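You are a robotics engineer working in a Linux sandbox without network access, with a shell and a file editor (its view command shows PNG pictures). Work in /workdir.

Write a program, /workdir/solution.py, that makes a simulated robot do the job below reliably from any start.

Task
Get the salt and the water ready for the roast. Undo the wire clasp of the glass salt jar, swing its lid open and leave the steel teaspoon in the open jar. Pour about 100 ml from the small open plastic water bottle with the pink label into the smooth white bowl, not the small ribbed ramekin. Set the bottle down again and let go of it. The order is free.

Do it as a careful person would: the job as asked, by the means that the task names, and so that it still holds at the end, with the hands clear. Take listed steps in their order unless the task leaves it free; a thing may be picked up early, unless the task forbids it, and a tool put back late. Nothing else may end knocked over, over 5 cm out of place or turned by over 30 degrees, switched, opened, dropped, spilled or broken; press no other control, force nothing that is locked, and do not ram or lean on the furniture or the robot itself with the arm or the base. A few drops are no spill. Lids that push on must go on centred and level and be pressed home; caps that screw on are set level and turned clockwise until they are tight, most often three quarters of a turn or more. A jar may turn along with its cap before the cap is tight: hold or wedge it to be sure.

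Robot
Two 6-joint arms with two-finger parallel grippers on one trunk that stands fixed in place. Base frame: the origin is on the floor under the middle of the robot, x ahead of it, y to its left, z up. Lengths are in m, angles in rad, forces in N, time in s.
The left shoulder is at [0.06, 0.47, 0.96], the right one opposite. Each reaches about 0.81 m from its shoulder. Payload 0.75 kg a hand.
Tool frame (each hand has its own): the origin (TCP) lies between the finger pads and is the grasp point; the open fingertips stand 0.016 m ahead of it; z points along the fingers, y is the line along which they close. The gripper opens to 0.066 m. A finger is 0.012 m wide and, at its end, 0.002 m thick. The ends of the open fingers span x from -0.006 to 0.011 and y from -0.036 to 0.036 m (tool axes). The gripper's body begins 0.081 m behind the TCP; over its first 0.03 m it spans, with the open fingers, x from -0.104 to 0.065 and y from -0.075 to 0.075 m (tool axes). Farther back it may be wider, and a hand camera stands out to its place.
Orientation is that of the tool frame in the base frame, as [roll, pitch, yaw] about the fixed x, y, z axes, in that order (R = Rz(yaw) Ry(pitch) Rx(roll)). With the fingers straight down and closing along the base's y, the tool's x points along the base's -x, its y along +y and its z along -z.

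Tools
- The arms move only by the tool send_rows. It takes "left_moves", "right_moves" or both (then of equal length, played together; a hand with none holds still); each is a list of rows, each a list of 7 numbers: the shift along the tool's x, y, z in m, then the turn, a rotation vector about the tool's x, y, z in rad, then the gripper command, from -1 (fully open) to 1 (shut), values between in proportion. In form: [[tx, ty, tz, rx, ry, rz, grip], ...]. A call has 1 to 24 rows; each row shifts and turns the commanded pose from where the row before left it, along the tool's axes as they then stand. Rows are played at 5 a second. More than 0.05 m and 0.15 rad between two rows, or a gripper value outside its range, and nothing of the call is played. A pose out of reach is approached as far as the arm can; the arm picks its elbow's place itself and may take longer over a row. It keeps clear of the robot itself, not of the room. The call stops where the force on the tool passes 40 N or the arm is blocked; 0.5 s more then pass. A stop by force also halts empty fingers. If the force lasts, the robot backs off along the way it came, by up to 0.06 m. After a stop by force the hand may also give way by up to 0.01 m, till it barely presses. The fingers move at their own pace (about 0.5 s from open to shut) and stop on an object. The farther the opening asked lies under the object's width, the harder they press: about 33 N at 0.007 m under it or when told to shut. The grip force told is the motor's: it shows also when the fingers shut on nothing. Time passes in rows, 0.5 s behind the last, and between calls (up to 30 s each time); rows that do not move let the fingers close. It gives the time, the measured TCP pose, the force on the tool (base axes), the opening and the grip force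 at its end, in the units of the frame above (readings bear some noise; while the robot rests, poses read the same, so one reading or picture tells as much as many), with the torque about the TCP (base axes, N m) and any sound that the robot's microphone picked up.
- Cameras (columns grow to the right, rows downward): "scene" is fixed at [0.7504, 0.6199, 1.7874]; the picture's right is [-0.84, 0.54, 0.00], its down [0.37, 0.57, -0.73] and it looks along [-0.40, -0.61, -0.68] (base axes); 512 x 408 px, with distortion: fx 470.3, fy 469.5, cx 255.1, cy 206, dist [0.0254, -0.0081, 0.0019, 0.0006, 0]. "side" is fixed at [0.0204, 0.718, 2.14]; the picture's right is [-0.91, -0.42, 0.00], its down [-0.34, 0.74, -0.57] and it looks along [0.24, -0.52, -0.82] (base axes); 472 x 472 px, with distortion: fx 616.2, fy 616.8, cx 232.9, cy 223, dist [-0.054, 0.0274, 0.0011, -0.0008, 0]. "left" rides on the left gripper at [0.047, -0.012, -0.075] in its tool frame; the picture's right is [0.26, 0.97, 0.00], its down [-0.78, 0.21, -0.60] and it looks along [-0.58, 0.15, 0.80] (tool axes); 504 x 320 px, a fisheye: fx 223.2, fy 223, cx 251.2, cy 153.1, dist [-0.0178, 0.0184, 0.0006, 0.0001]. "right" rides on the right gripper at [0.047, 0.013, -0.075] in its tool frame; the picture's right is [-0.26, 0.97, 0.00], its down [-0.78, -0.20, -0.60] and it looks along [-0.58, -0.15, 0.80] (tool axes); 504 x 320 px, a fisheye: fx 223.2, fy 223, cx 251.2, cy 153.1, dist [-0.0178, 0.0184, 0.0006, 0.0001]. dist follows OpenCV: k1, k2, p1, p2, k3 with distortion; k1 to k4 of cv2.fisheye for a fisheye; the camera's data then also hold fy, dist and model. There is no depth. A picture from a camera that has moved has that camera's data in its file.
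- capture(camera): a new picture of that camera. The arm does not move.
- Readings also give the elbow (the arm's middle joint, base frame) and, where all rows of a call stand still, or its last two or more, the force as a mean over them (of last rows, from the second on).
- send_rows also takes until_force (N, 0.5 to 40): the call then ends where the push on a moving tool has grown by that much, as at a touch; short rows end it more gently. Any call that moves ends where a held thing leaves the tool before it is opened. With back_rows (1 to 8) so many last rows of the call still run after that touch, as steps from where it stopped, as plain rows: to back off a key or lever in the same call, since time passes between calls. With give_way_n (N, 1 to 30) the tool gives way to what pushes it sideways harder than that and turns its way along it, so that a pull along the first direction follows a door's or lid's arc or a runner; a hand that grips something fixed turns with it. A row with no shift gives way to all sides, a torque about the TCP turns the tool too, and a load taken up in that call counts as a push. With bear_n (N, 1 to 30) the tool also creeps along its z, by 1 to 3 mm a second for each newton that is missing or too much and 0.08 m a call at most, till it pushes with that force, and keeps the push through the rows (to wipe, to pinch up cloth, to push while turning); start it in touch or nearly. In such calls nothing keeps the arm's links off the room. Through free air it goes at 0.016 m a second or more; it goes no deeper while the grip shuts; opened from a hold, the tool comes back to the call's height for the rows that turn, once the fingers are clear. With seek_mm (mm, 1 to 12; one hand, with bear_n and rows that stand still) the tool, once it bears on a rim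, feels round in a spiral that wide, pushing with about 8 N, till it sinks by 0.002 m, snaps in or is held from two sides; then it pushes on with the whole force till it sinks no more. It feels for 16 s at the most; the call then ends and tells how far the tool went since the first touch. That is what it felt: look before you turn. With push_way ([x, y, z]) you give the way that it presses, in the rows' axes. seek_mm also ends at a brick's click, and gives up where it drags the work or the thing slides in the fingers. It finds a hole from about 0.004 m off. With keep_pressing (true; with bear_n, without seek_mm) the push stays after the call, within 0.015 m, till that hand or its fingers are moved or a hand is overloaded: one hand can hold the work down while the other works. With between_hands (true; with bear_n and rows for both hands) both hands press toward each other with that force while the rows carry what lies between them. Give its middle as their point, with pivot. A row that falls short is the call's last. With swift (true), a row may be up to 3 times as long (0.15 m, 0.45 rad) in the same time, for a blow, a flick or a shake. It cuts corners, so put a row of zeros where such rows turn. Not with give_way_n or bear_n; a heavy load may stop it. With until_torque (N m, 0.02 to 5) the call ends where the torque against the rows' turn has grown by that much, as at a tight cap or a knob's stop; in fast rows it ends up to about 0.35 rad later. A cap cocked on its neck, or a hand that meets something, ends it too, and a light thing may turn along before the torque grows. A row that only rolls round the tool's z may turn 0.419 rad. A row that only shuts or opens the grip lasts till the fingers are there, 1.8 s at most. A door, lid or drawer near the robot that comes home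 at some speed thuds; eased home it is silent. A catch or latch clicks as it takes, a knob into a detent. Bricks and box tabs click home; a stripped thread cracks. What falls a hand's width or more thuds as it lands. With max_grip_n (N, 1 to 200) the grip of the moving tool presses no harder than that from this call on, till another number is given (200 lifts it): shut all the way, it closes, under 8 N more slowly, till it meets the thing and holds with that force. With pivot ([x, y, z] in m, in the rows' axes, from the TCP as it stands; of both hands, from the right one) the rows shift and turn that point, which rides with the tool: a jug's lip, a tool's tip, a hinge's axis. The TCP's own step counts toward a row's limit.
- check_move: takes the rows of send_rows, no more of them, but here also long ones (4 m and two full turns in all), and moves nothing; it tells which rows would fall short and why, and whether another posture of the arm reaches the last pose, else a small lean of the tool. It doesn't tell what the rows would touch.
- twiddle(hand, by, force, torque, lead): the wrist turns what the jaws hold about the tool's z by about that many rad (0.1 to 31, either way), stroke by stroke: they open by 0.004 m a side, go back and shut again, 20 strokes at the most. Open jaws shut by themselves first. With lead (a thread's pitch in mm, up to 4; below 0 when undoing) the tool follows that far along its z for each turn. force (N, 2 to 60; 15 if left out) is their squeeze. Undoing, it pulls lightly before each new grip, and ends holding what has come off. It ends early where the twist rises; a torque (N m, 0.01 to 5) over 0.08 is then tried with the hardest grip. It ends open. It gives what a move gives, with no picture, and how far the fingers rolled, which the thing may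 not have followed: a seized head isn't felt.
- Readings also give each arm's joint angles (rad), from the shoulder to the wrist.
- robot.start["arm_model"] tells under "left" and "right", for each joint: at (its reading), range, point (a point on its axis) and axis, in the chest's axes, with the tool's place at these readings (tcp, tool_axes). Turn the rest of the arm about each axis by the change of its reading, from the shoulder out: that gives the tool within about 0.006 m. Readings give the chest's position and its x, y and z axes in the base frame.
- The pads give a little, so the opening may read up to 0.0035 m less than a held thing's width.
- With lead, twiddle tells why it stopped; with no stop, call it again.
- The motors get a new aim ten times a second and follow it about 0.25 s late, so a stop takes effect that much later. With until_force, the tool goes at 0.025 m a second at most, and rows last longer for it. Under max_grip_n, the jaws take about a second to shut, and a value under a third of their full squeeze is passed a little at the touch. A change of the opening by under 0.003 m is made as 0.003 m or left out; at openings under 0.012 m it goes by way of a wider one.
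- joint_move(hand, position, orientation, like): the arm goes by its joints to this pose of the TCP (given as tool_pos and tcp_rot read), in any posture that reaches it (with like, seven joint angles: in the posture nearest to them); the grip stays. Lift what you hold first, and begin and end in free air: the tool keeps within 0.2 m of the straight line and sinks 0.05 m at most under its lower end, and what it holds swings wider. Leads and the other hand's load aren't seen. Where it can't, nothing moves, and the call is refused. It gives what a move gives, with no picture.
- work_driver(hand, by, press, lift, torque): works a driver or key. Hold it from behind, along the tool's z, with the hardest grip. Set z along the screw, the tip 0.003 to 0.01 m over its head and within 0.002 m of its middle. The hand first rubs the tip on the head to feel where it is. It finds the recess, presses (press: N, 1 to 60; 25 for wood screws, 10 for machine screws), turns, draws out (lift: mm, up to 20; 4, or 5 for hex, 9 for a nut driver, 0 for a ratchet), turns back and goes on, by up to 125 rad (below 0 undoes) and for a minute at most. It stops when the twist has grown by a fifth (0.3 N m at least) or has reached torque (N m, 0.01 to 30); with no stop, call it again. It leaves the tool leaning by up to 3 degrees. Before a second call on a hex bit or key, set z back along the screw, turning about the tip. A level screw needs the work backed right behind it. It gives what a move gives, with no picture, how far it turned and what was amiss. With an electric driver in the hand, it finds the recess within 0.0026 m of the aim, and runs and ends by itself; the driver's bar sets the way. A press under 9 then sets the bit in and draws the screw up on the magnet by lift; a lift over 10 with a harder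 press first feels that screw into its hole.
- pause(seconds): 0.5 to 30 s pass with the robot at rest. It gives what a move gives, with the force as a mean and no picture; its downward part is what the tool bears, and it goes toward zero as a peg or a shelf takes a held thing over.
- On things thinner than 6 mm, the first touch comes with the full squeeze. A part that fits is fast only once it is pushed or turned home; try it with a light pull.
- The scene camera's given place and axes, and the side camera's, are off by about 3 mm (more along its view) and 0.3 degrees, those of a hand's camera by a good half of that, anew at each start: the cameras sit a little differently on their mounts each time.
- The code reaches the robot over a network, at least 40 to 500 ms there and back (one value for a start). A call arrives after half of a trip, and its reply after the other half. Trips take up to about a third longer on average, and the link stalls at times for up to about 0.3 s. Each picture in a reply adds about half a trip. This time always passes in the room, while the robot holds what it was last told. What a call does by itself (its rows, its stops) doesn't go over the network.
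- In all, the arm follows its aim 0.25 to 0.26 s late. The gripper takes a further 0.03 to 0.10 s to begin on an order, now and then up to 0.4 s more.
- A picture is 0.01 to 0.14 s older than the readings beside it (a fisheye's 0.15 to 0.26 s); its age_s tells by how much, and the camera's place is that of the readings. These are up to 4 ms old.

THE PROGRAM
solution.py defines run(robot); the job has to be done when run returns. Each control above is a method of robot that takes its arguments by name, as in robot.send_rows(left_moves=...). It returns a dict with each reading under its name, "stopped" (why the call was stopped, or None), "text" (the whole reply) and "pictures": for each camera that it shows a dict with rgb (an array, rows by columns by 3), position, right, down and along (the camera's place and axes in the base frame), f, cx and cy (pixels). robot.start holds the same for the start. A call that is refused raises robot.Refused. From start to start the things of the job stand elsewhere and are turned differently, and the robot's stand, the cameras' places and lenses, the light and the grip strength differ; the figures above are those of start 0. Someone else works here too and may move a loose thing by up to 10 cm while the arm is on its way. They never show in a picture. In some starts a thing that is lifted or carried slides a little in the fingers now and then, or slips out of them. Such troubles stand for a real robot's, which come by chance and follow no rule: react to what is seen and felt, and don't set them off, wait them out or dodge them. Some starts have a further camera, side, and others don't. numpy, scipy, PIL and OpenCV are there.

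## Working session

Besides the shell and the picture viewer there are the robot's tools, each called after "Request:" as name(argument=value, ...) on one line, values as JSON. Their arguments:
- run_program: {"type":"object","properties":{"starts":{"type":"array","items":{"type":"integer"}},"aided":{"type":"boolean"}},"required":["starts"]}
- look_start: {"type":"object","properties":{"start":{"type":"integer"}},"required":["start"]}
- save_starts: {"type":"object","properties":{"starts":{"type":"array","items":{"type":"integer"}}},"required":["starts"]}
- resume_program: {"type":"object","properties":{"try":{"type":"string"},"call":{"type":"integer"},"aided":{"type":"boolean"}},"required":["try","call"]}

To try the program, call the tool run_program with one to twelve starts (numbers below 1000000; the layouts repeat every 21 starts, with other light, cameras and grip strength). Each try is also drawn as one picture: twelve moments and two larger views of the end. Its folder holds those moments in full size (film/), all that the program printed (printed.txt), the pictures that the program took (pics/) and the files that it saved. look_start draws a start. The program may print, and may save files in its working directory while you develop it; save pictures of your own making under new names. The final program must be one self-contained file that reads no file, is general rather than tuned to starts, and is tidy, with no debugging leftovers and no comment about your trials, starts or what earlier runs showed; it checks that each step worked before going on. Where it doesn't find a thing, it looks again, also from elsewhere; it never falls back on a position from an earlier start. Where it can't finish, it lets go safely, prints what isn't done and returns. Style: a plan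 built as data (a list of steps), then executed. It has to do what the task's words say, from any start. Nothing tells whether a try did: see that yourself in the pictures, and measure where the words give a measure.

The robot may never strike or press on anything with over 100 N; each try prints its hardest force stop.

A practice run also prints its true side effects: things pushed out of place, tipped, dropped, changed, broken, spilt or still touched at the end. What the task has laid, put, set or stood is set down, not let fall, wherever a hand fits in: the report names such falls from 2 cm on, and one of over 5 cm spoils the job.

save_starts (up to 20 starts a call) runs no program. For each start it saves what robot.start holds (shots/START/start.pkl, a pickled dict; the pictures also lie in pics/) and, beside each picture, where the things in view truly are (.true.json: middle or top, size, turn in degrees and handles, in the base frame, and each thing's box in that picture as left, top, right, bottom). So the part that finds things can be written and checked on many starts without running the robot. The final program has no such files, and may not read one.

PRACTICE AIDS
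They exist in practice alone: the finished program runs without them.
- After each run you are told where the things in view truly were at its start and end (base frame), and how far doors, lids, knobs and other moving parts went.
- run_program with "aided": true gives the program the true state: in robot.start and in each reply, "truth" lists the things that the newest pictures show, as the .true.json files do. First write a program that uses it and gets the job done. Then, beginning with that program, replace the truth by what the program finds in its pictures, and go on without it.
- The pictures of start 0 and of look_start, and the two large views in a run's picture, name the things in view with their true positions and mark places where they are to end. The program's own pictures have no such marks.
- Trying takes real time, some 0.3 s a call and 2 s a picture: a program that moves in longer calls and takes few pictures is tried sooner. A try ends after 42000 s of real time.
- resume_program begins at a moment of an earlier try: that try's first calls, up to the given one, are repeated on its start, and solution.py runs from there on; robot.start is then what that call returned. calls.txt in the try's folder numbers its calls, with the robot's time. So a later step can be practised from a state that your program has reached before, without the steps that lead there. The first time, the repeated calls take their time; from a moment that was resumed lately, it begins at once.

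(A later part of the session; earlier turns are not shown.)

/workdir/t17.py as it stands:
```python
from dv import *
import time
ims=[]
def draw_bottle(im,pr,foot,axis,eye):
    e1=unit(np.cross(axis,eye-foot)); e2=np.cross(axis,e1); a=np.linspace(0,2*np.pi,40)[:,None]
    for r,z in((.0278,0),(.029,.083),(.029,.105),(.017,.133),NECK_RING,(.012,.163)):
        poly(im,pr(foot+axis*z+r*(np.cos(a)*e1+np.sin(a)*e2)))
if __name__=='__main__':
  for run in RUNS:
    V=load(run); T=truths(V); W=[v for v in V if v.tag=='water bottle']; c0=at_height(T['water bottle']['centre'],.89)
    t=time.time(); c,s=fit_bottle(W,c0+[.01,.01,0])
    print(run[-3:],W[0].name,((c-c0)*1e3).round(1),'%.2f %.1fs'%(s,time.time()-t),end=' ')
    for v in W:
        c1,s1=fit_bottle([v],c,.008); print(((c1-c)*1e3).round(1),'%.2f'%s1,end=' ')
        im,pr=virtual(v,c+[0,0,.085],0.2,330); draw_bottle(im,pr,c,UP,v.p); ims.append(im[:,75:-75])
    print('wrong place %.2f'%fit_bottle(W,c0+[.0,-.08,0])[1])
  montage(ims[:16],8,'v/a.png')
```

```bash
cd /workdir && cat src/f_fit.py src/g_plan.py
```

```text
# ---------------------------------------------------------------- fitting outlines in close views

def shown(view, pixels):
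    return pick(view.free, pixels) > 0.9


def rise(view, image, high, low, half):
    """How much higher the image is at the points high than at their partners low, from -1 to 1."""
    a, b = view.project(high), view.project(low)
    step = pick(image, a) - pick(image, b)
    return step / (np.abs(step) + half) * (shown(view, a) & shown(view, b))


def change(view, one, other):
    """How much the colour differs between the points and their partners, from 0 to 1."""
    a, b = view.project(one), view.project(other)
    step = np.sqrt(sum((pick(c, a) - pick(c, b)) ** 2 for c in view.colours))
    return step / (step + 0.4) * (shown(view, a) & shown(view, b))


def fit(score, start, reach):
    """Climb with wide pairs of points first, then with close ones."""
    rough, _ = climb(lambda g: score(g, 0.002), start, reach, 9, 2)
    return climb(lambda g: score(g, 0.0008), rough, np.array(reach) / 8, 5, 4)


# The jar: its place is the middle of the pale ring on the shut lid.

def ring_score(views, centres, apart, radii=LID_RING, turn=np.eye(3)):
    pale = np.vstack([circle((0, 0), radii[0] + apart, 0), circle((0, 0), radii[1] - apart, 0)]) @ turn.T
    dark = np.vstack([circle((0, 0), radii[0] - apart, 0), circle((0, 0), radii[1] + apart, 0)]) @ turn.T
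    return np.mean([rise(v, v.shade, centres[:, None] + pale, centres[:, None] + dark, 0.15).mean(1)
                    for v in views], 0)


def fit_jar(views, start, reach=0.024):
    return fit(functools.partial(ring_score, views), start, [reach, reach, reach * 2 / 3])


# Points of the jar, from its place: x runs toward the clasp.
CLASP_PIVOT, LID_HINGE = np.array([0.056, 0, -0.033]), np.array([-0.054, 0, -0.013])
CLASP_TOP, CLASP_BAR, CLASP_HALF_WIDTH = np.array([0.06, 0, 0.009]), np.array([0.056, 0, -0.003]), 0.0115
JAR_RADIUS = 0.049


def clasp_score(views, centre, yaws, angles):
    """How well wire loops at these bearings, swung out by these angles, show in the views."""
    side = np.array([0, CLASP_HALF_WIDTH, 0])
    top, bar = CLASP_TOP - CLASP_PIVOT, CLASP_BAR - CLASP_PIVOT
    loop = np.vstack([np.linspace(top - 0.7 * side, top + 0.7 * side, 7), np.linspace(bar - side, bar + side, 7),
                      np.linspace(top + 0.9 * side, bar / 2 + side, 7), np.linspace(top - 0.9 * side, bar / 2 - side, 7)])
    swung = CLASP_PIVOT + loop @ np.swapaxes(rot(np.outer(angles, [0, 1, 0])), 1, 2)
    points = centre + swung @ np.swapaxes(rot(np.outer(yaws, UP)), 1, 2)
    total = seen = 0
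    for view in views:
        back, pixels = view.p - points, view.project(points)
        nearest = ((centre - points)[..., :2] * back[..., :2]).sum(-1) / (back[..., :2] ** 2).sum(-1)
        passing = points + back * np.clip(nearest, 0, np.maximum((centre[2] - points[..., 2]) / back[..., 2], 0))[..., None]
        clear = shown(view, pixels) & (np.linalg.norm((passing - centre)[..., :2], axis=-1) > JAR_RADIUS - 0.002)
        total, seen = total + (pick(view.wires, pixels) * clear).sum(1), seen + clear.sum(1)
    return total / (seen + 0.3 * len(loop))


def fit_clasp(views, centre):
    """The bearing of the shut clasp, and how much clearer it shows there than anywhere else."""
    yaws = np.radians(np.arange(360.0))
    scores = ndimage.gaussian_filter1d(clasp_score(views, centre, yaws, 0 * yaws), 1.5, mode="wrap")
    yaw = yaws[scores.argmax()]
    return yaw, scores.max(), scores[np.abs(wrap(yaws - yaw)) > 0.5].max()


# The bowl: its place is the middle of its rim.

def fit_bowl(views, start, reach=0.024):
    def score(centres, apart):
        inner, outer = (centres[:, None] + circle((0, 0), BOWL_RADIUS + s * apart, 0) for s in (-1.5, 1.5))
        return np.mean([rise(v, v.shade, inner, outer, 0.2).mean(1) for v in views], 0)
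    return fit(score, start, [reach, reach, reach / 4])


# The spoon: its pose is the spot on the counter under its middle, and the way that its bowl points.
# At these distances from its middle it has these half widths and heights.
SPOON = np.array([[-0.07, 0.004, 0.003], [-0.05, 0.0042, 0.004], [-0.02, 0.003, 0.01], [0.01, 0.0026, 0.012],
                  [0.025, 0.0032, 0.011], [0.031, 0.0105, 0.011], [0.04, 0.0145, 0.009], [0.05, 0.0145, 0.009],
                  [0.06, 0.012, 0.009], [0.068, 0.004, 0.008], [0.07, 0.0, 0.008]])


def spoon_score(views, poses, apart):
    along = np.r_[np.linspace(-0.068, 0.024, 14), np.linspace(0.029, 0.066, 10)]
    width, height = (np.interp(along, SPOON[:, 0], SPOON[:, i]) for i in (1, 2))
    edge = np.column_stack([along, width, height])
    outward = unit(np.column_stack([-np.gradient(width, along), np.ones_like(along), np.zeros_like(along)]))
    edge = np.vstack([edge, edge * [1, -1, 1], *[SPOON[[0, -1]] * [1, 0, 1]] * 2])
    outward = np.vstack([outward, outward * [1, -1, 1], *[[[-1, 0, 0], [1, 0, 0]]] * 2])
    turns = np.swapaxes(rot(np.outer(poses[:, 3], UP)), 1, 2)
    inside, outside, beyond = (poses[:, None, :3] + (edge + k * apart * outward) @ turns for k in (-1, 1, 3))
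    return np.mean([(change(v, inside, outside) - change(v, outside, beyond) / 2).mean(1) for v in views], 0)


def fit_spoon(views, start, reach=0.024):
    rough, _ = climb(lambda g: spoon_score(views, g, 0.0025), start, [reach, reach, 0, 0.15], (13, 13, 1, 7), 1)
    rough, _ = climb(lambda g: spoon_score(views, g, 0.0015), rough, [0.005, 0.005, 0.006, 0.05], 5, 2)
    return climb(lambda g: spoon_score(views, g, 0.0008), rough, [0.002, 0.002, 0.002, 0.02], 5, 3)


# The bottle: its place is the middle of its foot.

LABEL_RADIUS, LABEL_FOOT, BODY_RADIUS, NECK_RING = 0.029, 0.085, 0.028, (0.0143, 0.1465)


def bottle_score(view, feet, axes, apart, neck=True):
    """How well bottles with these feet and axes match the label, the sides and the ring on the neck."""
    feet, axes = feet[:, None], np.broadcast_to(axes, feet.shape)[:, None]
    toward = view.p - feet
    toward = toward - (toward * axes).sum(-1, keepdims=True) * axes
    limb = np.arccos(np.minimum(LABEL_RADIUS / np.linalg.norm(toward, axis=-1, keepdims=True), 0.9))
    toward = unit(toward)
    aside = np.cross(axes, toward)

    def wall(angle, radius, height):
        return feet + height * axes + radius * (np.cos(angle) * toward + np.sin(angle) * aside)

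    arc = limb * np.linspace(-0.85, 0.85, 16)[:, None]
    hem = rise(view, view.pink, wall(arc, LABEL_RADIUS, LABEL_FOOT + apart),
               wall(arc, LABEL_RADIUS, LABEL_FOOT - apart), 0.2).mean(1)
    sides = limb * np.tile([-1, 1], 8)[:, None]
    total = hem
    for radius, low, high, weight in ((LABEL_RADIUS, 0.087, 0.109, 1.0), (BODY_RADIUS, 0.015, 0.08, 1.0)):
        heights = np.linspace(low, high, 16)[:, None]
        total = total + weight * change(view, wall(sides, radius - apart, heights), wall(sides, radius + apart, heights)).mean(1)
    if neck:
        around = np.linspace(0, 2 * np.pi, 16, endpoint=False)[:, None]
        ring = wall(around, *NECK_RING)
        total = total + sum(rise(view, view.shade, ring, wall(around, NECK_RING[0] + s * 0.004, NECK_RING[1]), 0.15).mean(1) for s in (-1, 1)) / 2
    return total / (3 + neck)


def fit_bottle(views, start, reach=0.032):
    return fit(lambda g, apart: np.mean([bottle_score(v, g, UP, apart) for v in views], 0),
               start, [reach, reach, reach / 2])


# The water: its surface is level, and the bottle's inside has this radius at these heights.

INSIDE = np.array([[0.001, 0.024], [0.005, 0.0273], [0.108, 0.0278], [0.113, 0.027], [0.122, 0.0235],
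                   [0.137, 0.016], [0.147, 0.0113], [0.163, 0.0113]])
MOUTH_Z, MOUTH_RADIUS = INSIDE[-1]


def water_below(level, tilt):
    """The millilitres that lie below this level over the middle of the foot, in a bottle so tilted."""
    z = np.linspace(INSIDE[0, 0], MOUTH_Z, 163)
    r = np.interp(z, *INSIDE.T)
    wet = np.clip((np.asarray(level)[..., None] - z * np.cos(tilt)) / (r * np.sin(tilt) + 1e-4), -1, 1)
    return (r * r * (np.arccos(-wet) + wet * np.sqrt(1 - wet * wet))).sum(-1) * (z[1] - z[0]) * 1e6


def water_kept(tilt):
    """The millilitres that stay in the bottle at this tilt."""
    return water_below(MOUTH_Z * np.cos(tilt) - MOUTH_RADIUS * np.sin(tilt), tilt)


# ---------------------------------------------------------------- choosing how to do each move

Plan = collections.namedtuple("Plan", "cost path how")
NO_PLAN = Plan(np.inf, None, None)


def cheapest(options, judge):
    """The best plan. Options are (cost, how), and judge(how) adds the cost of the arm's way."""
    best = NO_PLAN
    for cost, how in sorted(options, key=lambda option: option[0]):
        if cost >= best.cost - 0.05:
            break
        more, path = judge(how)
        if cost + more < best.cost:
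            best = Plan(cost + more, path, how)
    return best


def degrees(*values):
    return np.radians(values)


class Jar:
    """The jar's place and the bearing of its clasp. Its own axes have x toward the clasp."""

    def __init__(self, place, yaw):
        self.place, self.yaw, self.axes = place, yaw, rot_z(yaw)

    def point(self, local):
        return self.place + np.asarray(local) @ self.axes.T

    def tool(self, tip, axes, spot=FINGERTIP):
        """The pose that puts a spot of the tool at tip, with tip and axes given in the jar's axes."""
        return self.point(tip - axes @ spot), self.axes @ axes

    def furnish(self, room, clasp, lid):
        """Enter the jar in the room, with its clasp and its lid swung out by these angles."""
        loop = self.point(CLASP_PIVOT + np.outer([0.3, 0.65, 1], rot_y(clasp) @ (CLASP_TOP - CLASP_PIVOT)))
        plate = np.vstack([circle((0, 0), 0.037, -0.006, 12), [[0, 0, -0.006], [0.049, 0, -0.006]]])
        plate = self.point(LID_HINGE + (plate - LID_HINGE) @ rot_y(-lid).T)
        room.things["jar"] = posts(self.place, JAR_RADIUS - 0.001, self.place[2] + (MOUTH[2] if lid else 0))
        room.things["clasp"] = posts(loop, CLASP_HALF_WIDTH, loop[:, 2] + 0.003, loop[:, 2] - 0.01)
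        room.things["lid"] = posts(plate, 0.011, plate[:, 2] + 0.008, plate[:, 2] - 0.012)


MOUTH = np.array([0.0, 0.0, -0.018])
CLASP_DOWN, LID_OPEN = np.radians(125), np.radians(125)
SPREAD_GAPS = (0.014, 0.024, 0.034)


AT_THE_JAR = {"jar": -0.003, "clasp": ANY, "lid": ANY}


def over_clasp(lean, slant, roll):
    """Tool axes, in the jar's axes, with the hand slanted to one side and leaning in over the lid."""
    return rot([slant, 0, 0]) @ rot_y(-lean) @ tilted(0, 0, roll)


def spread_poses(jar, lean, slant, roll):
    """Ways of the shut fingertips: in between lid and clasp, outward as they open, and off."""
    axes, side = over_clasp(lean, slant, roll), np.sin(slant)
    outward = axes[:, 1] * np.sign(axes[0, 1])
    seat = np.array([0.0515 + 0.004 * max(np.sin(lean), 0), 0.003 * side, -0.004 + 0.005 * abs(side)])
    entry = seat - axes[:, 2] * 0.012 * np.cos(slant) ** 2 + [-0.002, 0, 0.008 * abs(side)]
    wedge = [entry + 0.035 * UP, entry + 0.012 * UP, entry, seat]
    spread = [seat + outward * (gap / 2 - 0.002) for gap in SPREAD_GAPS]
    return [[jar.tool(tip, axes) for tip in way] for way in (wedge, spread, [spread[-1] + 0.035 * UP])]


def plan_spread(room, side, jar):
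    def judge(how):
        wedge, spread, off = spread_poses(jar, *how)
        return room.judge(side, [wedge[0], wedge[-1], spread[-1], *off], gap=0.0, touch={**AT_THE_JAR, "jar": -0.004})

    return cheapest([(((lean - 0.05) / 0.35) ** 2 + 0.7 * slant**2, (lean, slant, roll))
                     for lean in degrees(*range(-21, 42, 7)) for slant in degrees(*range(-80, 81, 10))
                     for roll in degrees(-90, 90)], judge)


def sweep_poses(jar, begin, lean, slant, roll, end):
    """The way of the shut fingertips round the clasp's pivot, between these angles."""
    axes = over_clasp(lean, slant, roll)
    arc = [CLASP_PIVOT + rot_y(a) @ [0, 0.005 * np.sin(slant), 0.038] for a in np.linspace(begin, end, 6)]
    off = arc[-1] + rot_y(end) @ [-0.012, 0, 0.004]
    return [jar.tool(tip, axes) for tip in (arc[0] + 0.03 * UP, *arc, off, off - 0.03 * axes[:, 2] + 0.015 * UP)]


def plan_sweep(room, side, jar, begin):
    return cheapest([(((lean + 0.15) / 0.8) ** 2 + 0.3 * slant**2 + 2 * (2.36 - end), (begin, lean, slant, roll, end))
                     for lean in degrees(*range(-30, 51, 10)) for slant in degrees(*range(-75, 76, 15))
                     for roll in degrees(0, -90, 90, 180) for end in degrees(135, 120, 105, 90)],
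                    lambda how: room.judge(side, sweep_poses(jar, *how), gap=0.0, touch={**AT_THE_JAR, "jar": 0.001}))


HOOK_GAP, NOSE_UNDERSIDE = 0.035, -0.0115


def hook_poses(jar, turn, tilt, roll, share):
    """Ways of the open fingers: the lower one in under the lid's nose, round the hinge, and off.

    The hand comes from turn aside of the front, and turns by this share of the lid's angle.
    """
    axes = tilted(np.pi + turn, tilt, roll)
    pad = FINGERTIP + [0, -np.sign(axes[2, 1]) * HOOK_GAP / 2, 0]
    side = np.sin(turn)
    tip = np.array([0.052 + 0.005 * abs(side) + 0.02 * max(abs(turn) - 1.5, 0), -0.009 * side,
                    NOSE_UNDERSIDE - (0.007 + 0.009 * abs(side)) / np.tan(tilt)])
    under = tip - 0.005 * UP
    enter = [jar.tool(under - axes[:, 2] * back, axes, pad) for back in (0.04, 0.018, 0.0)]
    end = np.radians(105 + 15 * share)
    lift = [jar.tool(LID_HINGE + rot_y(-a) @ (tip - LID_HINGE), rot_y(-a * share) @ axes, pad)
            for a in np.linspace(0, end, 9)]
    p, last = lift[-1]
    off = jar.axes @ rot_y(-LID_OPEN)[:, 0] * 0.012 * share
    return enter, lift, [(p + off - last[:, 2] * back, last) for back in (0.005, 0.04)]


def plan_hook(room, side, jar):
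    def judge(how):
        enter, lift, leave = hook_poses(jar, *how)
        return room.judge(side, [enter[0], enter[-1], *lift[1:], leave[-1]], gap=HOOK_GAP, touch=AT_THE_JAR)

    return cheapest([(((tilt - 1.3) / 0.35) ** 2 + 1.5 * (1 - share) + 0.5 * abs(abs(turn) - 1.2) + 3 * max(abs(turn) - 1.45, 0),
                      (turn, tilt, roll, share))
                     for turn in degrees(*range(-110, 111, 10)) for tilt in degrees(55, 65, 75, 85)
                     for roll in degrees(-90, 90) for share in (1, 0.75, 0.5, 0.25, 0)], judge)


GRIP_HEIGHT, GRIP_TILTS = 0.07, degrees(58, 66, 74, 82)
STEEPEST_POUR = np.radians(98)
Held = collections.namedtuple("Held", "foot axis")  # the bottle in tool axes


def bottle_posts(foot):
    return np.vstack([posts(foot, LABEL_RADIUS, TABLE + 0.125), posts(foot, 0.018, TABLE + MOUTH_Z)])


def bottle_balls(held):
    heights, radii = np.array([0.018, 0.045, 0.075, 0.105, 0.135, 0.155]), [0.032, 0.031, 0.031, 0.03, 0.02, 0.015]
    return np.column_stack([held.foot + np.outer(heights, held.axis), radii])


def held_at(tilt):
    up = tilted(0, tilt)[2]
    return Held(np.array([0.004, 0, 0.002]) - GRIP_HEIGHT * up, up)


def holding(held, foot, axes):
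    """The tool's pose that puts the held bottle at foot with these axes: z up the bottle, x away from the hand."""
    ahead = unit([0, 0, 1] - held.axis * held.axis[2])
    tool = axes @ np.array([ahead, np.cross(held.axis, ahead), held.axis])
    return foot - tool @ held.foot, tool


def bottle_poses(held, foot, azimuth):
    """The hand before the standing bottle, round it, and with the bottle raised."""
    p, axes = holding(held, foot, rot_z(azimuth))
    return [(p - 0.065 * axes[:, 2], axes), (p, axes), (p + 0.05 * UP, axes)]


def plan_bottle(room, side, foot, held):
    """How to take the bottle from this place, or to set it down there."""
    straight = bearing(foot - SHOULDER[side])
    return cheapest([(0.3 * abs(turn), straight + turn) for turn in degrees(*range(-120, 121, 10))],
                    lambda azimuth: room.judge(side, bottle_poses(held, foot, azimuth), touch={"bottle": ANY}))


def pour_pose(held, bowl, how, tilt):
    """The bottle tilted toward the bowl, its mouth short of the middle and its side just over the rim."""
    azimuth, spin, short, lift = how
    axes = rot_z(azimuth) @ rot_y(tilt) @ rot_z(spin)
    middle = bowl - heading(azimuth) * (MOUTH_Z - GRIP_HEIGHT + short) + (0.044 + lift + 0.045 * np.cos(tilt) ** 2) * UP
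    return holding(held, middle - GRIP_HEIGHT * axes[:, 2], axes)


def plan_pour(room, side, bowl, held):
    def judge(how):
        poses = [pour_pose(held, bowl, how, tilt) for tilt in np.linspace(0, STEEPEST_POUR, 7)]
        return room.judge(side, poses, gap=0.056, load=bottle_balls(held), touch={"bowl": 0.008, "bottle": ANY})

    return cheapest([(0.6 * (np.pi / 2 - abs(spin)) + 40 * (short - 0.015) + 40 * lift, (azimuth, spin, short, lift))
                     for azimuth in degrees(*range(0, 360, 10)) for spin in degrees(-90, -70, -50, 50, 70, 90)
                     for short in (0.015, 0.03) for lift in (0, 0.015, 0.035)], judge)


SPOON_GRIP, SPOON_GAP = np.array([-0.03, 0, 0.008]), 0.026
SALT = -0.076  # the salt's level, from the jar's place


def pinch_poses(spoon, pitch, cant, roll):
    """The hand over the spoon's handle and round it, with the fingertips just off the counter."""
    axes = rot_z(spoon[3]) @ rot([cant, 0, 0]) @ tilted(0, pitch, roll)
    tip = spoon[:3] + rot_z(spoon[3]) @ SPOON_GRIP + axes[:, 2] * 0.005
    p = tip - axes @ FINGERTIP
    p = p + axes[:, 2] / axes[2, 2] * (spoon[2] + 0.001 - placed(finger_balls(0.008), p, axes)[:, 2].min())
    return [(p - 0.03 * axes[:, 2] + 0.015 * UP, axes), (p, axes), (p + 0.06 * UP, axes)]


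def spoon_in_hand(spoon, pose):
    """The spoon's tip and its axes (x toward the tip) in tool axes."""
    p, axes = pose
    return (spoon[:3] + rot_z(spoon[3]) @ SPOON[-1] - p) @ axes, axes.T @ rot_z(spoon[3])


def spoon_balls(grip):
    tip, axes = grip
    return np.column_stack([tip - np.outer([0.012, 0.028, 0.055, 0.085, 0.11, 0.135], axes[:, 0]),
                            [0.012, 0.015, 0.006, 0.006, 0.006, 0.006]])


def stand_poses(grip, jar, azimuth, lean, spin):
    """The spoon over the jar, in its mouth and on the salt, leaning with its tip toward the azimuth."""
    tip, axes = grip
    stood = rot_z(azimuth) @ rot_y(np.pi / 2 - lean) @ rot([spin, 0, 0])
    tool = stood @ axes.T
    end = jar.point([0, 0, SALT]) + heading(azimuth) * 0.032 * np.tan(lean)
    down = stood[:, 0] / -stood[2, 0]
    poses = [(spot - tool @ tip, tool) for spot in (end - 0.06 * down + 0.03 * UP, end - 0.045 * down, end)]
    return [*poses, (poses[-1][0] - 0.04 * tool[:, 2] + 0.005 * UP, tool)]


def plan_stand(room, side, jar, grip):
    def judge(how):
        poses = stand_poses(grip, jar, *how)
        cost, path = room.judge(side, poses, gap=SPOON_GAP, touch={"jar": 0.005})
        if path and room.clearance(side, path[:3], 0.006, spoon_balls(grip), {"jar": ANY}).min() < 0.006:
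            return np.inf, None
        return cost, path

    return cheapest([(2 * abs(lean - 0.55) + 0.1 * abs(spin), (azimuth, lean, spin))
                     for azimuth in degrees(*range(0, 360, 20)) for lean in degrees(12, 22, 32, 40)
                     for spin in degrees(*range(-180, 180, 20))], judge)


def plan_pinch(room, side, spoon, jar):
    """How to take the spoon so that the same arm can stand it in the jar."""
    @functools.cache
    def standing(pitch, roll):
        return plan_stand(room, side, jar, spoon_in_hand(spoon, pinch_poses(spoon, pitch, 0, roll)[1])).cost

    def judge(how):
        cost, path = room.judge(side, pinch_poses(spoon, *how), gap=SPOON_GAP, touch={"counter": ANY, "jar": 0.005})
        return (cost + standing(how[0], how[2]), path) if path else (cost, path)

    return cheapest([(0.8 * (pitch - 0.2) ** 2 + (cant / 0.35) ** 2, (pitch, cant, roll))
                     for pitch in degrees(*range(-40, 41, 10)) for cant in degrees(0, -10, 10, -20, 20, -30, 30)
                     for roll in (0, np.pi)], judge)
```

```bash
cd /workdir && cat src/dev.py dv.py t23.py t19.py; ls; ls runs
```

```text
import pickle, time
np.set_printoptions(precision=4, suppress=True, linewidth=170)
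LOG=[]
def thing(rep,name):
    for t in rep.get('truth') or []:
        if t['name']==name: return t
def snap(arm_or_robot,name,tag=''):
    arm=arm_or_robot if isinstance(arm_or_robot,Arm) else None
    robot=arm.robot if arm else arm_or_robot
    rep=robot.capture(camera=name); pic=rep['pictures'][name]
    v=View(pic,name,arm.readings() if arm and name==arm.side else None)
    if v.joints is not None:
        mask_hand(v); v.p,v.axes=true_camera(v,arm.offset,arm.mount)
    v.tag=tag; v.truth=rep.get('truth'); v.gap=arm.read('finger_gap') if arm else None
    LOG.append(v)
    return v
def dump():
    pickle.dump([dict(v.__dict__) for v in LOG],open('views.pkl','wb'))
SURVEY=[((0.30,-0.36,1.18),55,10),((0.42,-0.30,1.18),75,25),((0.40,-0.16,1.18),70,25),((0.33,-0.20,1.23),45,20),((0.32,-0.08,1.18),30,15),((0.20,-0.08,1.20),10,30),((0.20,-0.22,1.17),35,15),((0.22,-0.34,1.22),25,35)]
def survey(arm):
    m=1 if arm.side=='right' else -1; vs=[]
    for p,az,t in SURVEY:
        q=posture_near(arm.side,np.array(p)*[1,m,1],tilted(np.radians(az)*m,np.radians(t)),arm.joints(),0.03)
        arm.swing(q); vs.append(snap(arm,arm.side,'survey'))
        if VERB: print('miss mrad',((arm.joints()-q)*1e3).round(),'trim',(arm.trim*1e3).round())
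    t=time.time(); e=calibrate(arm,vs); print(arm.side,'calib',np.degrees(arm.offset).round(2),(arm.mount*1e3).round(1),'px',e*223,'s',time.time()-t)
    return vs
VERB=False
def show(arm,tag=''):
    p,R=arm.pose(); print(tag,arm.side[0],'t',arm.reply['time'],'p',p,'F',arm.read('contact_force'),'gap',arm.read('finger_gap'),arm.read('grasp_force'),'stop',arm.reply['stopped'],{k:v for k,v in arm.reply.items() if 'sound' in k or 'hear' in k})
def jarstate(rep):
    j,c,l=[thing(rep,n) for n in('salt jar','wire clasp','salt jar lid')]
    return f"jar {j and (j['centre'],j['yaw'],j['tilt'])} clasp {c and c['now']} lid {l and l['now']}"
def look_pose(side,eye,target,az):
    """tool pose that puts the camera at eye with target in the free wedge; az = azimuth of the tool's -x"""
    d=unit(np.array(target)-eye); tilt=np.arccos(-d[2])-np.radians(27)
    R=tilted(az,tilt); return eye-R@np.array([0.0474,0.0123*(1 if side=='right' else -1),-0.0757]),R
def snd(rep): return [l for l in rep['text'].split('\n') if 'sound' in l or 'hear' in l]
def truth_all(robot):
    return {t['name']:t for t in robot.start['truth']}
def truth_room(T):
    room=Room()
    for n,k,r,top in(('salt jar','jar',.066,1.055),('water bottle','bottle',.03,1.055),('white bowl','bowl',.078,.96)):
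        room.posts[k]=np.array([[*T[n]['centre'][:2],r,top]])
    return room
def go(room,arm,q):
    for w in room.route(arm.side,arm.joints(),q): arm.swing(w)
PARK=np.array([0.0,-0.75,1.75,0,1.75,0])
import sys,glob,re
src=''.join(open(f).read() for f in sorted(glob.glob('/workdir/src/[a-y]_*.py')))
exec(compile(src,'src','exec'))
import pickle
from montage import montage
np.set_printoptions(precision=4,suppress=True,linewidth=170)
def load(run):
    out=[]
    for d in pickle.load(open(f'/workdir/runs/{run}/views.pkl','rb')):
        v=View.__new__(View); v.__dict__.update(d); out.append(v)
    return out
def tr(v,name):
    for t in v.truth or []:
        if t['name']==name: return t
def virtual(v,target,size=0.2,px=400,up=UP):
    """upright perspective crop around target; returns image and a projector"""
    z=unit(target-v.p); x=unit(np.cross(z,up)); y=np.cross(z,x); d=np.linalg.norm(target-v.p)
    g=(np.arange(px)-px/2+.5)*size/px
    P=target+g[None,:,None]*x+g[:,None,None]*y
    u=v.project(P).astype(np.float32)
    im=cv2.remap(np.ascontiguousarray(v.rgb[...,::-1]),u[...,0],u[...,1],cv2.INTER_CUBIC)
    def pr(X):
        w=np.asarray(X)-v.p; return np.stack([w@x,w@y],-1)/(w@z)[...,None]*d*px/size+px/2-.5
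    return im,pr
def poly(im,u,col=(0,255,0),closed=True): cv2.polylines(im,[np.int32(u*16)],closed,col,1,cv2.LINE_AA,4)
def dots(im,u,col=(0,0,255),r=2):
    for p in np.reshape(u,(-1,2)): cv2.circle(im,tuple(np.int32(p*16)),r*16,col,-1,cv2.LINE_AA,4)
import json
def pic(run,i):
    f=glob.glob(f'/workdir/runs/{run}/pics/%03d_*.png'%i)[0]; d=json.load(open(f[:-3]+'json')); d['rgb']=cv2.imread(f)[...,::-1]
    return View(d,f[:-4].split('_')[-1])
def shot(s):
    d=pickle.load(open(f'/workdir/shots/{s}/start.pkl','rb')); return {k:View(p,k) for k,p in d['pictures'].items()},d
RUNS=['015_start19']+['016_start%d'%s for s in range(106,116)]
def truths(V):
    T={}
    for v in V:
        for t in v.truth or []: T[t['name']]=t
    return T
def pic_arm(run,i,offset,mount=np.zeros(6),like=None):
    v=pic(run,i); m=1 if v.name=='right' else -1
    C=np.array([[-0.2588*m,0.9659,0],[-0.777,-0.208*m,-0.594],[-0.574,-0.154*m,0.804]]).T; u,_,vt=np.linalg.svd(C); C=u@vt
    if 'ref' not in pic_arm.__dict__:
        d=shot(0)[1]; pic_arm.ref={}
        for s in('left','right'):
            w=View(d['pictures'][s],s); A=Rotation.from_euler('xyz',d[s+'_tcp_rot']).as_matrix(); pic_arm.ref[s]=((w.p-d[s+'_tool_pos'])@A,A.T@w.axes)
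    e,C=pic_arm.ref[v.name]; A=v.axes@C.T; p=v.p-A@e
    v.joints=posture_near(v.name,p,A,np.zeros(6) if like is None else like); v.p,v.axes=true_camera(v,offset,mount); v.tool=forward(v.name,v.joints+offset)
    return v
from dv import *
from lay import things
import time
#tray_posts([v for v in load(RUNS[k]) if v.tag in('survey','parked')]) for k in (0,1)]
#(t),t[:,0].min(),t[:,0].max(),t[:,1].max()) for t in TR])
def world(s):
    T=things(s); room=Room(); V,d=shot(s); room.things['tray']=tray_posts([V[k] for k in('scene','side') if k in V])
    jar=Jar(at_height(T['salt jar']['centre'],1.036),np.radians(T['salt jar']['yaw']-90)); foot=at_height(T['water bottle']['centre'],.89); bowl=at_height(T['white bowl']['centre'],BOWL_TOP)
    sp=np.r_[T['teaspoon']['centre'][:2],.89,np.radians(T['teaspoon']['yaw'])]
    jar.furnish(room,0,0); room.things['bottle']=bottle_posts(foot); room.things['bowl']=posts(bowl,BOWL_RADIUS,BOWL_TOP)
    return room,jar,foot,bowl,sp
def f(p,n=4): return '  -  '+' '*(5*n) if p.path is None else '%4.1f '%p.cost+''.join('%5.0f'%np.degrees(x) for x in np.atleast_1d(p.how)[:n])
if __name__=='__main__':
  for s in range(21):
    room,jar,foot,bowl,sp=world(s); t=time.time(); out='%2d'%s
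    def best(fn,n=4,k=0):
        P={side:fn(side) for side in('left','right')}; b=min(P,key=lambda s:P[s].cost); o='left' if b=='right' else 'right'
        return ' | %s '%b[0]+f(P[b]._replace(how=P[b].how and P[b].how[k:]),n)+' (%.1f)'%P[o].cost
    out+=best(lambda side:plan_spread(room,side,jar),3)
    out+=best(lambda side:plan_sweep(room,side,jar,.75),4,1)
    jar.furnish(room,CLASP_DOWN,0)
    out+=best(lambda side:plan_hook(room,side,jar))
    jar.furnish(room,CLASP_DOWN,LID_OPEN)
    out+=best(lambda side:plan_pinch(room,side,sp,jar),3)
    print(out,'%.1fs'%(time.time()-t),flush=True)
from t17 import *
print([(t,round(float(water_kept(np.radians(t))))) for t in (0,50,60,65,70,72,74,76,78,80,82,84,86,88,90,92)])
off=np.array([0,.0009,.0007,-.0004,.0283,.0654])
I=[45,48,55,62,69,72,82,92,102,107,112,117,122,127,132,137,147,151]
V=[pic_arm('014_start14',i,off) for i in I]
O=[pic_arm('014_start14',i,off) for i in (38,45,158)]
sh=mount_shift(O); print(sh); V=[pic_arm('014_start14',i,off,np.r_[sh,0,0,0]) for i in I]
p,A=V[1].tool; foot0=(np.array([.475,.311,.89])-p)@A; ax0=A[2]; print(foot0,ax0)
ims=[];maps=[]
def held(v,g):
    p,A=v.tool; ax=unit(ax0+g[:,3:4]*np.cross([0,1,0],ax0)+g[:,4:5]*np.array([0,1,0])); 
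    mid=foot0+ax0*.07+g[:,:3]
    return p+(mid-ax*.07)@A.T,ax@A.T
def gradient_map(v,foot,axis,vols):
    tilt=np.arccos(axis[2]); lv=np.linspace(-.03,.17,200); level=np.interp(vols,water_below(lv,tilt),lv)
    t=v.p-foot; t=t-axis*(t@axis); limb=np.arccos(.028/np.linalg.norm(t)); t=unit(t); s=np.cross(axis,t)
    a=limb*np.linspace(-.9,.9,60)[:,None]; rad=.0275*(np.cos(a)*t+np.sin(a)*s)
    z=(level[:,None]-rad[:,2])/axis[2]; P=foot+rad+z[...,None]*axis
    return P,(z>.008)&(z<.083)
for i,v in zip(I,V):
    sc=lambda g,ap:bottle_score(v,*held(v,g),ap,False)
    g,s=fit(lambda g,ap:sc(np.c_[g,np.zeros((len(g),2))],ap),np.zeros(3),[.012,.012,.012])
    g,s=climb(lambda g:sc(g,.0005),np.r_[g,0,0],[.002,.002,.002,.06,.03],5,4)
    foot,axis=[x[0] for x in held(v,g[None])]
    print(i,(g[:3]*1e3).round(1),np.degrees(g[3:]).round(1),'%.2f'%s,'tilt %.1f'%np.degrees(np.arccos(axis[2])))
    im=np.ascontiguousarray(v.rgb[...,::-1]); draw_bottle(im,v.project,foot,axis,v.p); ims.append(im[:,130:400])
    vols=np.arange(20,260,.5); P,ok=gradient_map(v,foot,axis,vols); u=v.project(P)
    m=pick(v.shade,u)*ok; m=np.uint8(np.clip((m-np.median(m[m>0]))*220+128,0,255))*ok
    m=cv2.cvtColor(cv2.resize(np.uint8(m),(85,480))[::-1],8)
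    for q in range(40,260,20): cv2.line(m,(0,480-(q-20)*2),(5,480-(q-20)*2),(0,0,255) if q%100==0 else (0,255,0),1)
    maps.append(m)
montage(ims[:6],6,'v/a.png',1,I); montage(maps,18,'v/b.png',1,I)
cv2.imwrite('v/a.png',np.vstack([cv2.imread('v/a.png')[:,:1530],cv2.imread('v/b.png')]))
dv.py
e1.py
e10.py
e11.py
e12.py
e2.py
e3.py
e4.py
e5.py
e6.py
e7.py
e8.py
e9.py
lay.py
lib0.py
mk.sh
montage.py
o1.txt
o2.txt
pics
recal.py
runs
sfm.py
shots
solution.py
src
start0
t1.py
t10.py
t11.py
t12.py
t13.py
t14.py
t15.py
t16.py
t17.py
t18.py
t19.py
t2.py
t20.py
t21.py
t22.py
t23.py
t24.py
t3.py
t4.py
t5.py
t6.py
t7.py
t8.py
tools_list.py
v
zoom.py
003_start0
004_start0
004_start4
005_start0
006_start0
007_start0
008_start0
009_start0
010_start0
011_start0
012_start0
013_start14
014_start14
015_start19
016_start105
016_start106
016_start107
016_start108
016_start109
016_start110
016_start111
016_start112
016_start113
016_start114
016_start115
016_start116
```

```bash
cd /workdir && cat e12.py lay.py && cat e11.py && python3 lay.py | head -40
```

```text
def run(robot):
    T=truth_all(robot); room=truth_room(T); arms={s:Arm(robot,s) for s in('left','right')}
    for n in ('scene','side'):
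        if n in robot.start['pictures']:
            v=View(robot.start['pictures'][n],n); v.tag='start'; v.truth=robot.start['truth']; LOG.append(v)
    for a in arms.values(): go(room,a,PARK)
    for n in ('scene','side'):
        if n in robot.start['pictures']: snap(robot,n,'parked')
    for a in arms.values():
        survey(a); go(room,a,PARK)
    for v in LOG:
        for t in v.truth or []: T[t['name']]=t
    room=truth_room(T)
    W={'salt jar':(1.03,.17,((88,0),(65,-100),(65,100),(65,0),(40,-50),(40,50))),'teaspoon':(.895,.2,((80,0),(55,-60),(55,60))),'water bottle':(.99,.2,((40,-45),(40,45))),'white bowl':(.95,.27,((55,-30),(55,30)))}
    near=lambda n:min(arms,key=lambda s:np.linalg.norm((T[n]['centre']-SHOULDER[s])[:2]))
    for s,a in arms.items():
        for n,(z,d,dirs) in W.items():
            if n not in T or near(n)!=s: continue
            c=at_height(T[n]['centre'],z)
            for el,az in dirs:
                q=room.viewpoint(s,a.joints(),c,d,np.radians(el),bearing(SHOULDER[s]-c)+np.radians(az))
                if q is None: print('no view',n,el,az); continue
                t=a.reply['time']; go(room,a,q); v=snap(a,s,n); e=np.abs(a.joints()-q).max()
                if e>.04 or VERB: print(n,el,az,'miss',(a.joints()-q).round(3),q.round(2),'t',round(a.reply['time']-t,1))
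        go(room,a,PARK)
    pickle.dump({s:(a.offset,a.mount) for s,a in arms.items()},open('cal.pkl','wb'))
    dump()
import json,glob,pickle,numpy as np
def things(s):
    T={}
    for f in sorted(glob.glob(f'/workdir/shots/{s}/pics/*.true.json')):
        for t in json.load(open(f))['things']:
            T.setdefault(t['name'],t)
    return T
if __name__=='__main__':
    import cv2
    ims=[]
    for s in range(21):
        T=things(s); j=T['salt jar']; sp=T.get('teaspoon'); b=T['water bottle']; w=T['white bowl']
        f=lambda t:'(%.2f,%5.2f)'%tuple(t['centre'][:2])
        d=lambda t:'R%.2f L%.2f'%tuple(np.hypot(t['centre'][0]-.06,t['centre'][1]+k*.47) for k in(1,-1))
        print('%2d'%s,'jar',f(j),d(j),'clasp %4d'%((j['yaw']-90+180)%360-180),'| sp',sp and f(sp),sp and d(sp),sp and '%4d'%sp['yaw'],'| bot',f(b),d(b),'| bowl',f(w),d(w))
        im=np.full((280,360,3),255,np.uint8); P=lambda p:(int(180-p[1]*300),int(285-p[0]*300))
        for k in(1,-1): cv2.circle(im,P((.06,k*.47)),4,(0,0,0),-1); cv2.circle(im,P((.06,k*.47)),int(.535*300),(210,210,210),1)
        for n,t in T.items():
            if 'size' not in t or 'chunk' in n or 'sprig' in n or 'strip' in n or n in('salt jar lid','wire clasp'): continue
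            col={'salt jar':(0,150,0),'water bottle':(255,0,255),'white bowl':(255,0,0),'teaspoon':(0,0,255)}.get(n,(120,120,120))
            c=np.array(t['centre']); sz=t['size']; y=np.radians(t.get('yaw') or 0); u=np.array([np.cos(y),np.sin(y)]); v=np.array([-u[1],u[0]])
            if abs(sz[0]-sz[1])<.01 or n=='salt jar': cv2.circle(im,P(c),int(min(sz[:2])*150),col,1)
            else: cv2.polylines(im,[np.int32([P(c[:2]+a*u*sz[0]/2+b*v*sz[1]/2) for a,b in((1,1),(1,-1),(-1,-1),(-1,1))])],True,col,1)
            if n=='salt jar': cv2.line(im,P(c),P(c[:2]-v*.08),col,2)
            if n=='teaspoon': cv2.circle(im,P(c[:2]+u*.05),4,col,-1)
            if col==(120,120,120): cv2.putText(im,n[:6]+' %d'%(sz[2]*100),P(c),0,.3,(0,0,0))
        cv2.putText(im,str(s),(5,20),0,.7,(0,0,0),2); cv2.rectangle(im,(0,0),(359,279),(0,0,0)); ims.append(im)
    ims+= [ims[0]*0]*3
    cv2.imwrite('v/a.png',np.vstack([np.hstack(ims[i:i+4]) for i in range(0,24,4)]))
    print({n:t.get('size') for n,t in things(3).items() if 'chunk' not in n})
def run(robot):
    L=Arm(robot,'left'); L.offset=np.array([ 0.,0.0009,0.0007,-0.0004,0.0283,0.0654]); L.trim=np.array([-0.0031, -0.007 , -0.0033, -0.0136, -0.0036,  0.0088])
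    L.aim=forward('left',L.goal+L.trim)
    b=np.array([.475,.311,.89]); w=np.array([.587,.062,0])
    az=np.radians(-20); A=tilted(az,np.radians(72)); g=at_height(b,.96)-A[:,0]*.004
    L.move(g-A[:,2]*.055,A); snap(L,'left','pre')
    L.move(g+A[:,2]*.002,A); snap(L,'left','at'); show(L,'at')
    L.set_grip(SHUT,8,max_grip_n=12); show(L,'shut'); snap(L,'left','held')
    p,A=L.pose(); print(thing(L.reply,'water bottle'))
    d=heading(az-np.pi/2); ax=np.cross(UP,d)
    lip0=at_height(b+d*.013,1.053)
    def pose(th,lip):
        Q=rot(ax*np.radians(th)); return lip+Q@(p-lip0),Q@A
    L.move(p+UP*.08,A); show(L,'up'); snap(L,'left','up'); print(thing(L.reply,'water bottle'))
    L.move(*pose(30,at_height(w-d*.02,1.12)));snap(L,'left','30')
    L.move(*pose(55,at_height(w-d*.02,1.04)));snap(L,'left','55');snap(L,'scene','55')
    print(L.reply['text'])
    for th in range(62,89,2):
        L.follow([pose(th,at_height(w-d*.02,1.025-(th-60)*.0009))],rest=2); s1=snd(L.reply)
        v=snap(L,'left',str(th)); snap(L,'scene',str(th))
        L.play([],rest=8); q,B=L.pose(); up=B@A.T@UP
        t=thing(dict(truth=v.truth),'water bottle')
        print(th,'%.1f'%np.degrees(np.arccos(up[2])),t and (t['centre'],t['tilt']),s1,snd(L.reply),L.read('mean force'),L.read('finger_gap'),L.reply['stopped'])
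        snap(L,'left',str(th)+'b')
    L.move(*pose(55,at_height(w-d*.02,1.04)));snap(L,'left','55');snap(L,'scene','55')
    L.move(*pose(0,at_height(w-d*.12,1.14)));snap(L,'left','0')
    L.move(p+UP*.05,A);L.move(p+UP*.002,A);snap(L,'left','down');L.set_grip(OPEN,5);L.move(g-A[:,2]*.06,A);snap(L,'left','end');snap(L,'scene','end');snap(L,'side','end')
    L.move(g-A[:,2]*.06+UP*.15,A)
    for az,eye in((-40,(.50,.14,1.15)),(-40,(.52,.12,1.08))):
        L.swing(posture_near('left',*look_pose('left',np.array(eye),at_height(w,.92),np.radians(az)),L.joints())); snap(L,'left','bowl')
    dump()
 0 jar (0.38,-0.15) R0.45 L0.70 clasp -176 | sp (0.37, 0.08) R0.63 L0.50   45 | bot (0.37, 0.18) R0.72 L0.42 | bowl (0.69,-0.09) R0.73 L0.84
 1 jar (0.48,-0.15) R0.53 L0.75 clasp -115 | sp (0.46, 0.04) R0.65 L0.59  120 | bot (0.63, 0.02) R0.75 L0.73 | bowl (0.71,-0.18) R0.72 L0.92
 2 jar (0.46,-0.12) R0.53 L0.71 clasp   88 | sp (0.37,-0.08) R0.50 L0.64   93 | bot (0.46, 0.16) R0.75 L0.51 | bowl (0.68,-0.12) R0.71 L0.86
 3 jar (0.40,-0.01) R0.57 L0.59 clasp   54 | sp (0.37, 0.22) R0.76 L0.40  106 | bot (0.55, 0.32) R0.92 L0.51 | bowl (0.61, 0.07) R0.78 L0.68
 4 jar (0.46,-0.02) R0.60 L0.63 clasp -180 | sp (0.41, 0.12) R0.68 L0.50  105 | bot (0.46, 0.32) R0.89 L0.43 | bowl (0.63, 0.01) R0.75 L0.73
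 5 jar (0.31,-0.02) R0.52 L0.55 clasp   55 | sp (0.46, 0.08) R0.68 L0.56  -47 | bot (0.36, 0.21) R0.74 L0.40 | bowl (0.68, 0.07) R0.82 L0.74
 6 jar (0.40,-0.04) R0.54 L0.61 clasp -176 | sp (0.36, 0.09) R0.64 L0.49   49 | bot (0.56, 0.28) R0.90 L0.54 | bowl (0.64, 0.02) R0.76 L0.73
 7 jar (0.41,-0.06) R0.54 L0.63 clasp  -30 | sp (0.45, 0.12) R0.71 L0.52  -56 | bot (0.56, 0.28) R0.90 L0.53 | bowl (0.59, 0.03) R0.73 L0.69
 8 jar (0.35, 0.01) R0.56 L0.55 clasp -123 | sp (0.34, 0.19) R0.72 L0.39   29 | bot (0.49, 0.26) R0.85 L0.48 | bowl (0.69, 0.09) R0.84 L0.73
 9 jar (0.43, 0.02) R0.61 L0.59 clasp -173 | sp (0.39, 0.23) R0.77 L0.41  -11 | bot (0.48, 0.32) R0.89 L0.45 | bowl (0.61, 0.09) R0.79 L0.67
10 jar (0.47, 0.00) R0.62 L0.62 clasp  105 | sp (0.34, 0.15) R0.69 L0.42   -6 | bot (0.42, 0.24) R0.80 L0.43 | bowl (0.64, 0.07) R0.80 L0.70
11 jar (0.40,-0.13) R0.48 L0.70 clasp -177 | sp (0.36,-0.02) R0.54 L0.58 -160 | bot (0.59, 0.09) R0.77 L0.65 | bowl (0.67,-0.07) R0.72 L0.81
12 jar (0.46, 0.04) R0.65 L0.58 clasp  108 | sp (0.46, 0.20) R0.78 L0.48  -40 | bot (0.38, 0.33) R0.86 L0.35 | bowl (0.69, 0.09) R0.84 L0.73
13 jar (0.39,-0.16) R0.45 L0.71 clasp  156 | sp (0.49, 0.07) R0.69 L0.59  -46 | bot (0.59, 0.12) R0.79 L0.64 | bowl (0.69,-0.14) R0.71 L0.87
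14 jar (0.36,-0.01) R0.55 L0.56 clasp -175 | sp (0.40, 0.18) R0.73 L0.45  -92 | bot (0.48, 0.31) R0.89 L0.45 | bowl (0.59, 0.06) R0.75 L0.67
15 jar (0.35, 0.12) R0.66 L0.46 clasp   -2 | sp (0.49, 0.26) R0.85 L0.48   65 | bot (0.38, 0.27) R0.81 L0.38 | bowl (0.69, 0.17) R0.90 L0.70
16 jar (0.45,-0.22) R0.46 L0.79 clasp  142 | sp (0.44, 0.03) R0.63 L0.58  175 | bot (0.57, 0.06) R0.73 L0.66 | bowl (0.62,-0.18) R0.64 L0.86
17 jar (0.43, 0.07) R0.65 L0.54 clasp    4 | sp (0.34, 0.21) R0.73 L0.39  148 | bot (0.49, 0.32) R0.89 L0.45 | bowl (0.60, 0.15) R0.82 L0.63
18 jar (0.38,-0.12) R0.48 L0.67 clasp    3 | sp (0.41, 0.00) R0.59 L0.58  -31 | bot (0.59, 0.17) R0.83 L0.61 | bowl (0.67,-0.16) R0.69 L0.88
19 jar (0.61,-0.09) R0.66 L0.78 clasp   -4 | sp (0.41,-0.01) R0.58 L0.59   94 | bot (0.51, 0.27) R0.87 L0.49 | bowl (0.63, 0.06) R0.77 L0.70
20 jar (0.33,-0.03) R0.52 L0.57 clasp -112 | sp (0.42, 0.15) R0.72 L0.48  -15 | bot (0.35, 0.30) R0.82 L0.34 | bowl (0.65, 0.04) R0.78 L0.73
{'wire clasp': None, 'salt jar lid': None, 'teaspoon': [0.14, 0.029, 0.014], 'salt jar': [0.098, 0.098, 0.128], 'water bottle': [0.058, 0.058, 0.163], 'white bowl': [0.156, 0.152, 0.069], 'rosemary sprig': [0.081, 0.031, 0.016], 'tomato wedge': [0.047, 0.035, 0.031], 'white onion slice': [0.051, 0.023, 0.014], 'red pepper strip': [0.048, 0.031, 0.014]}
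```

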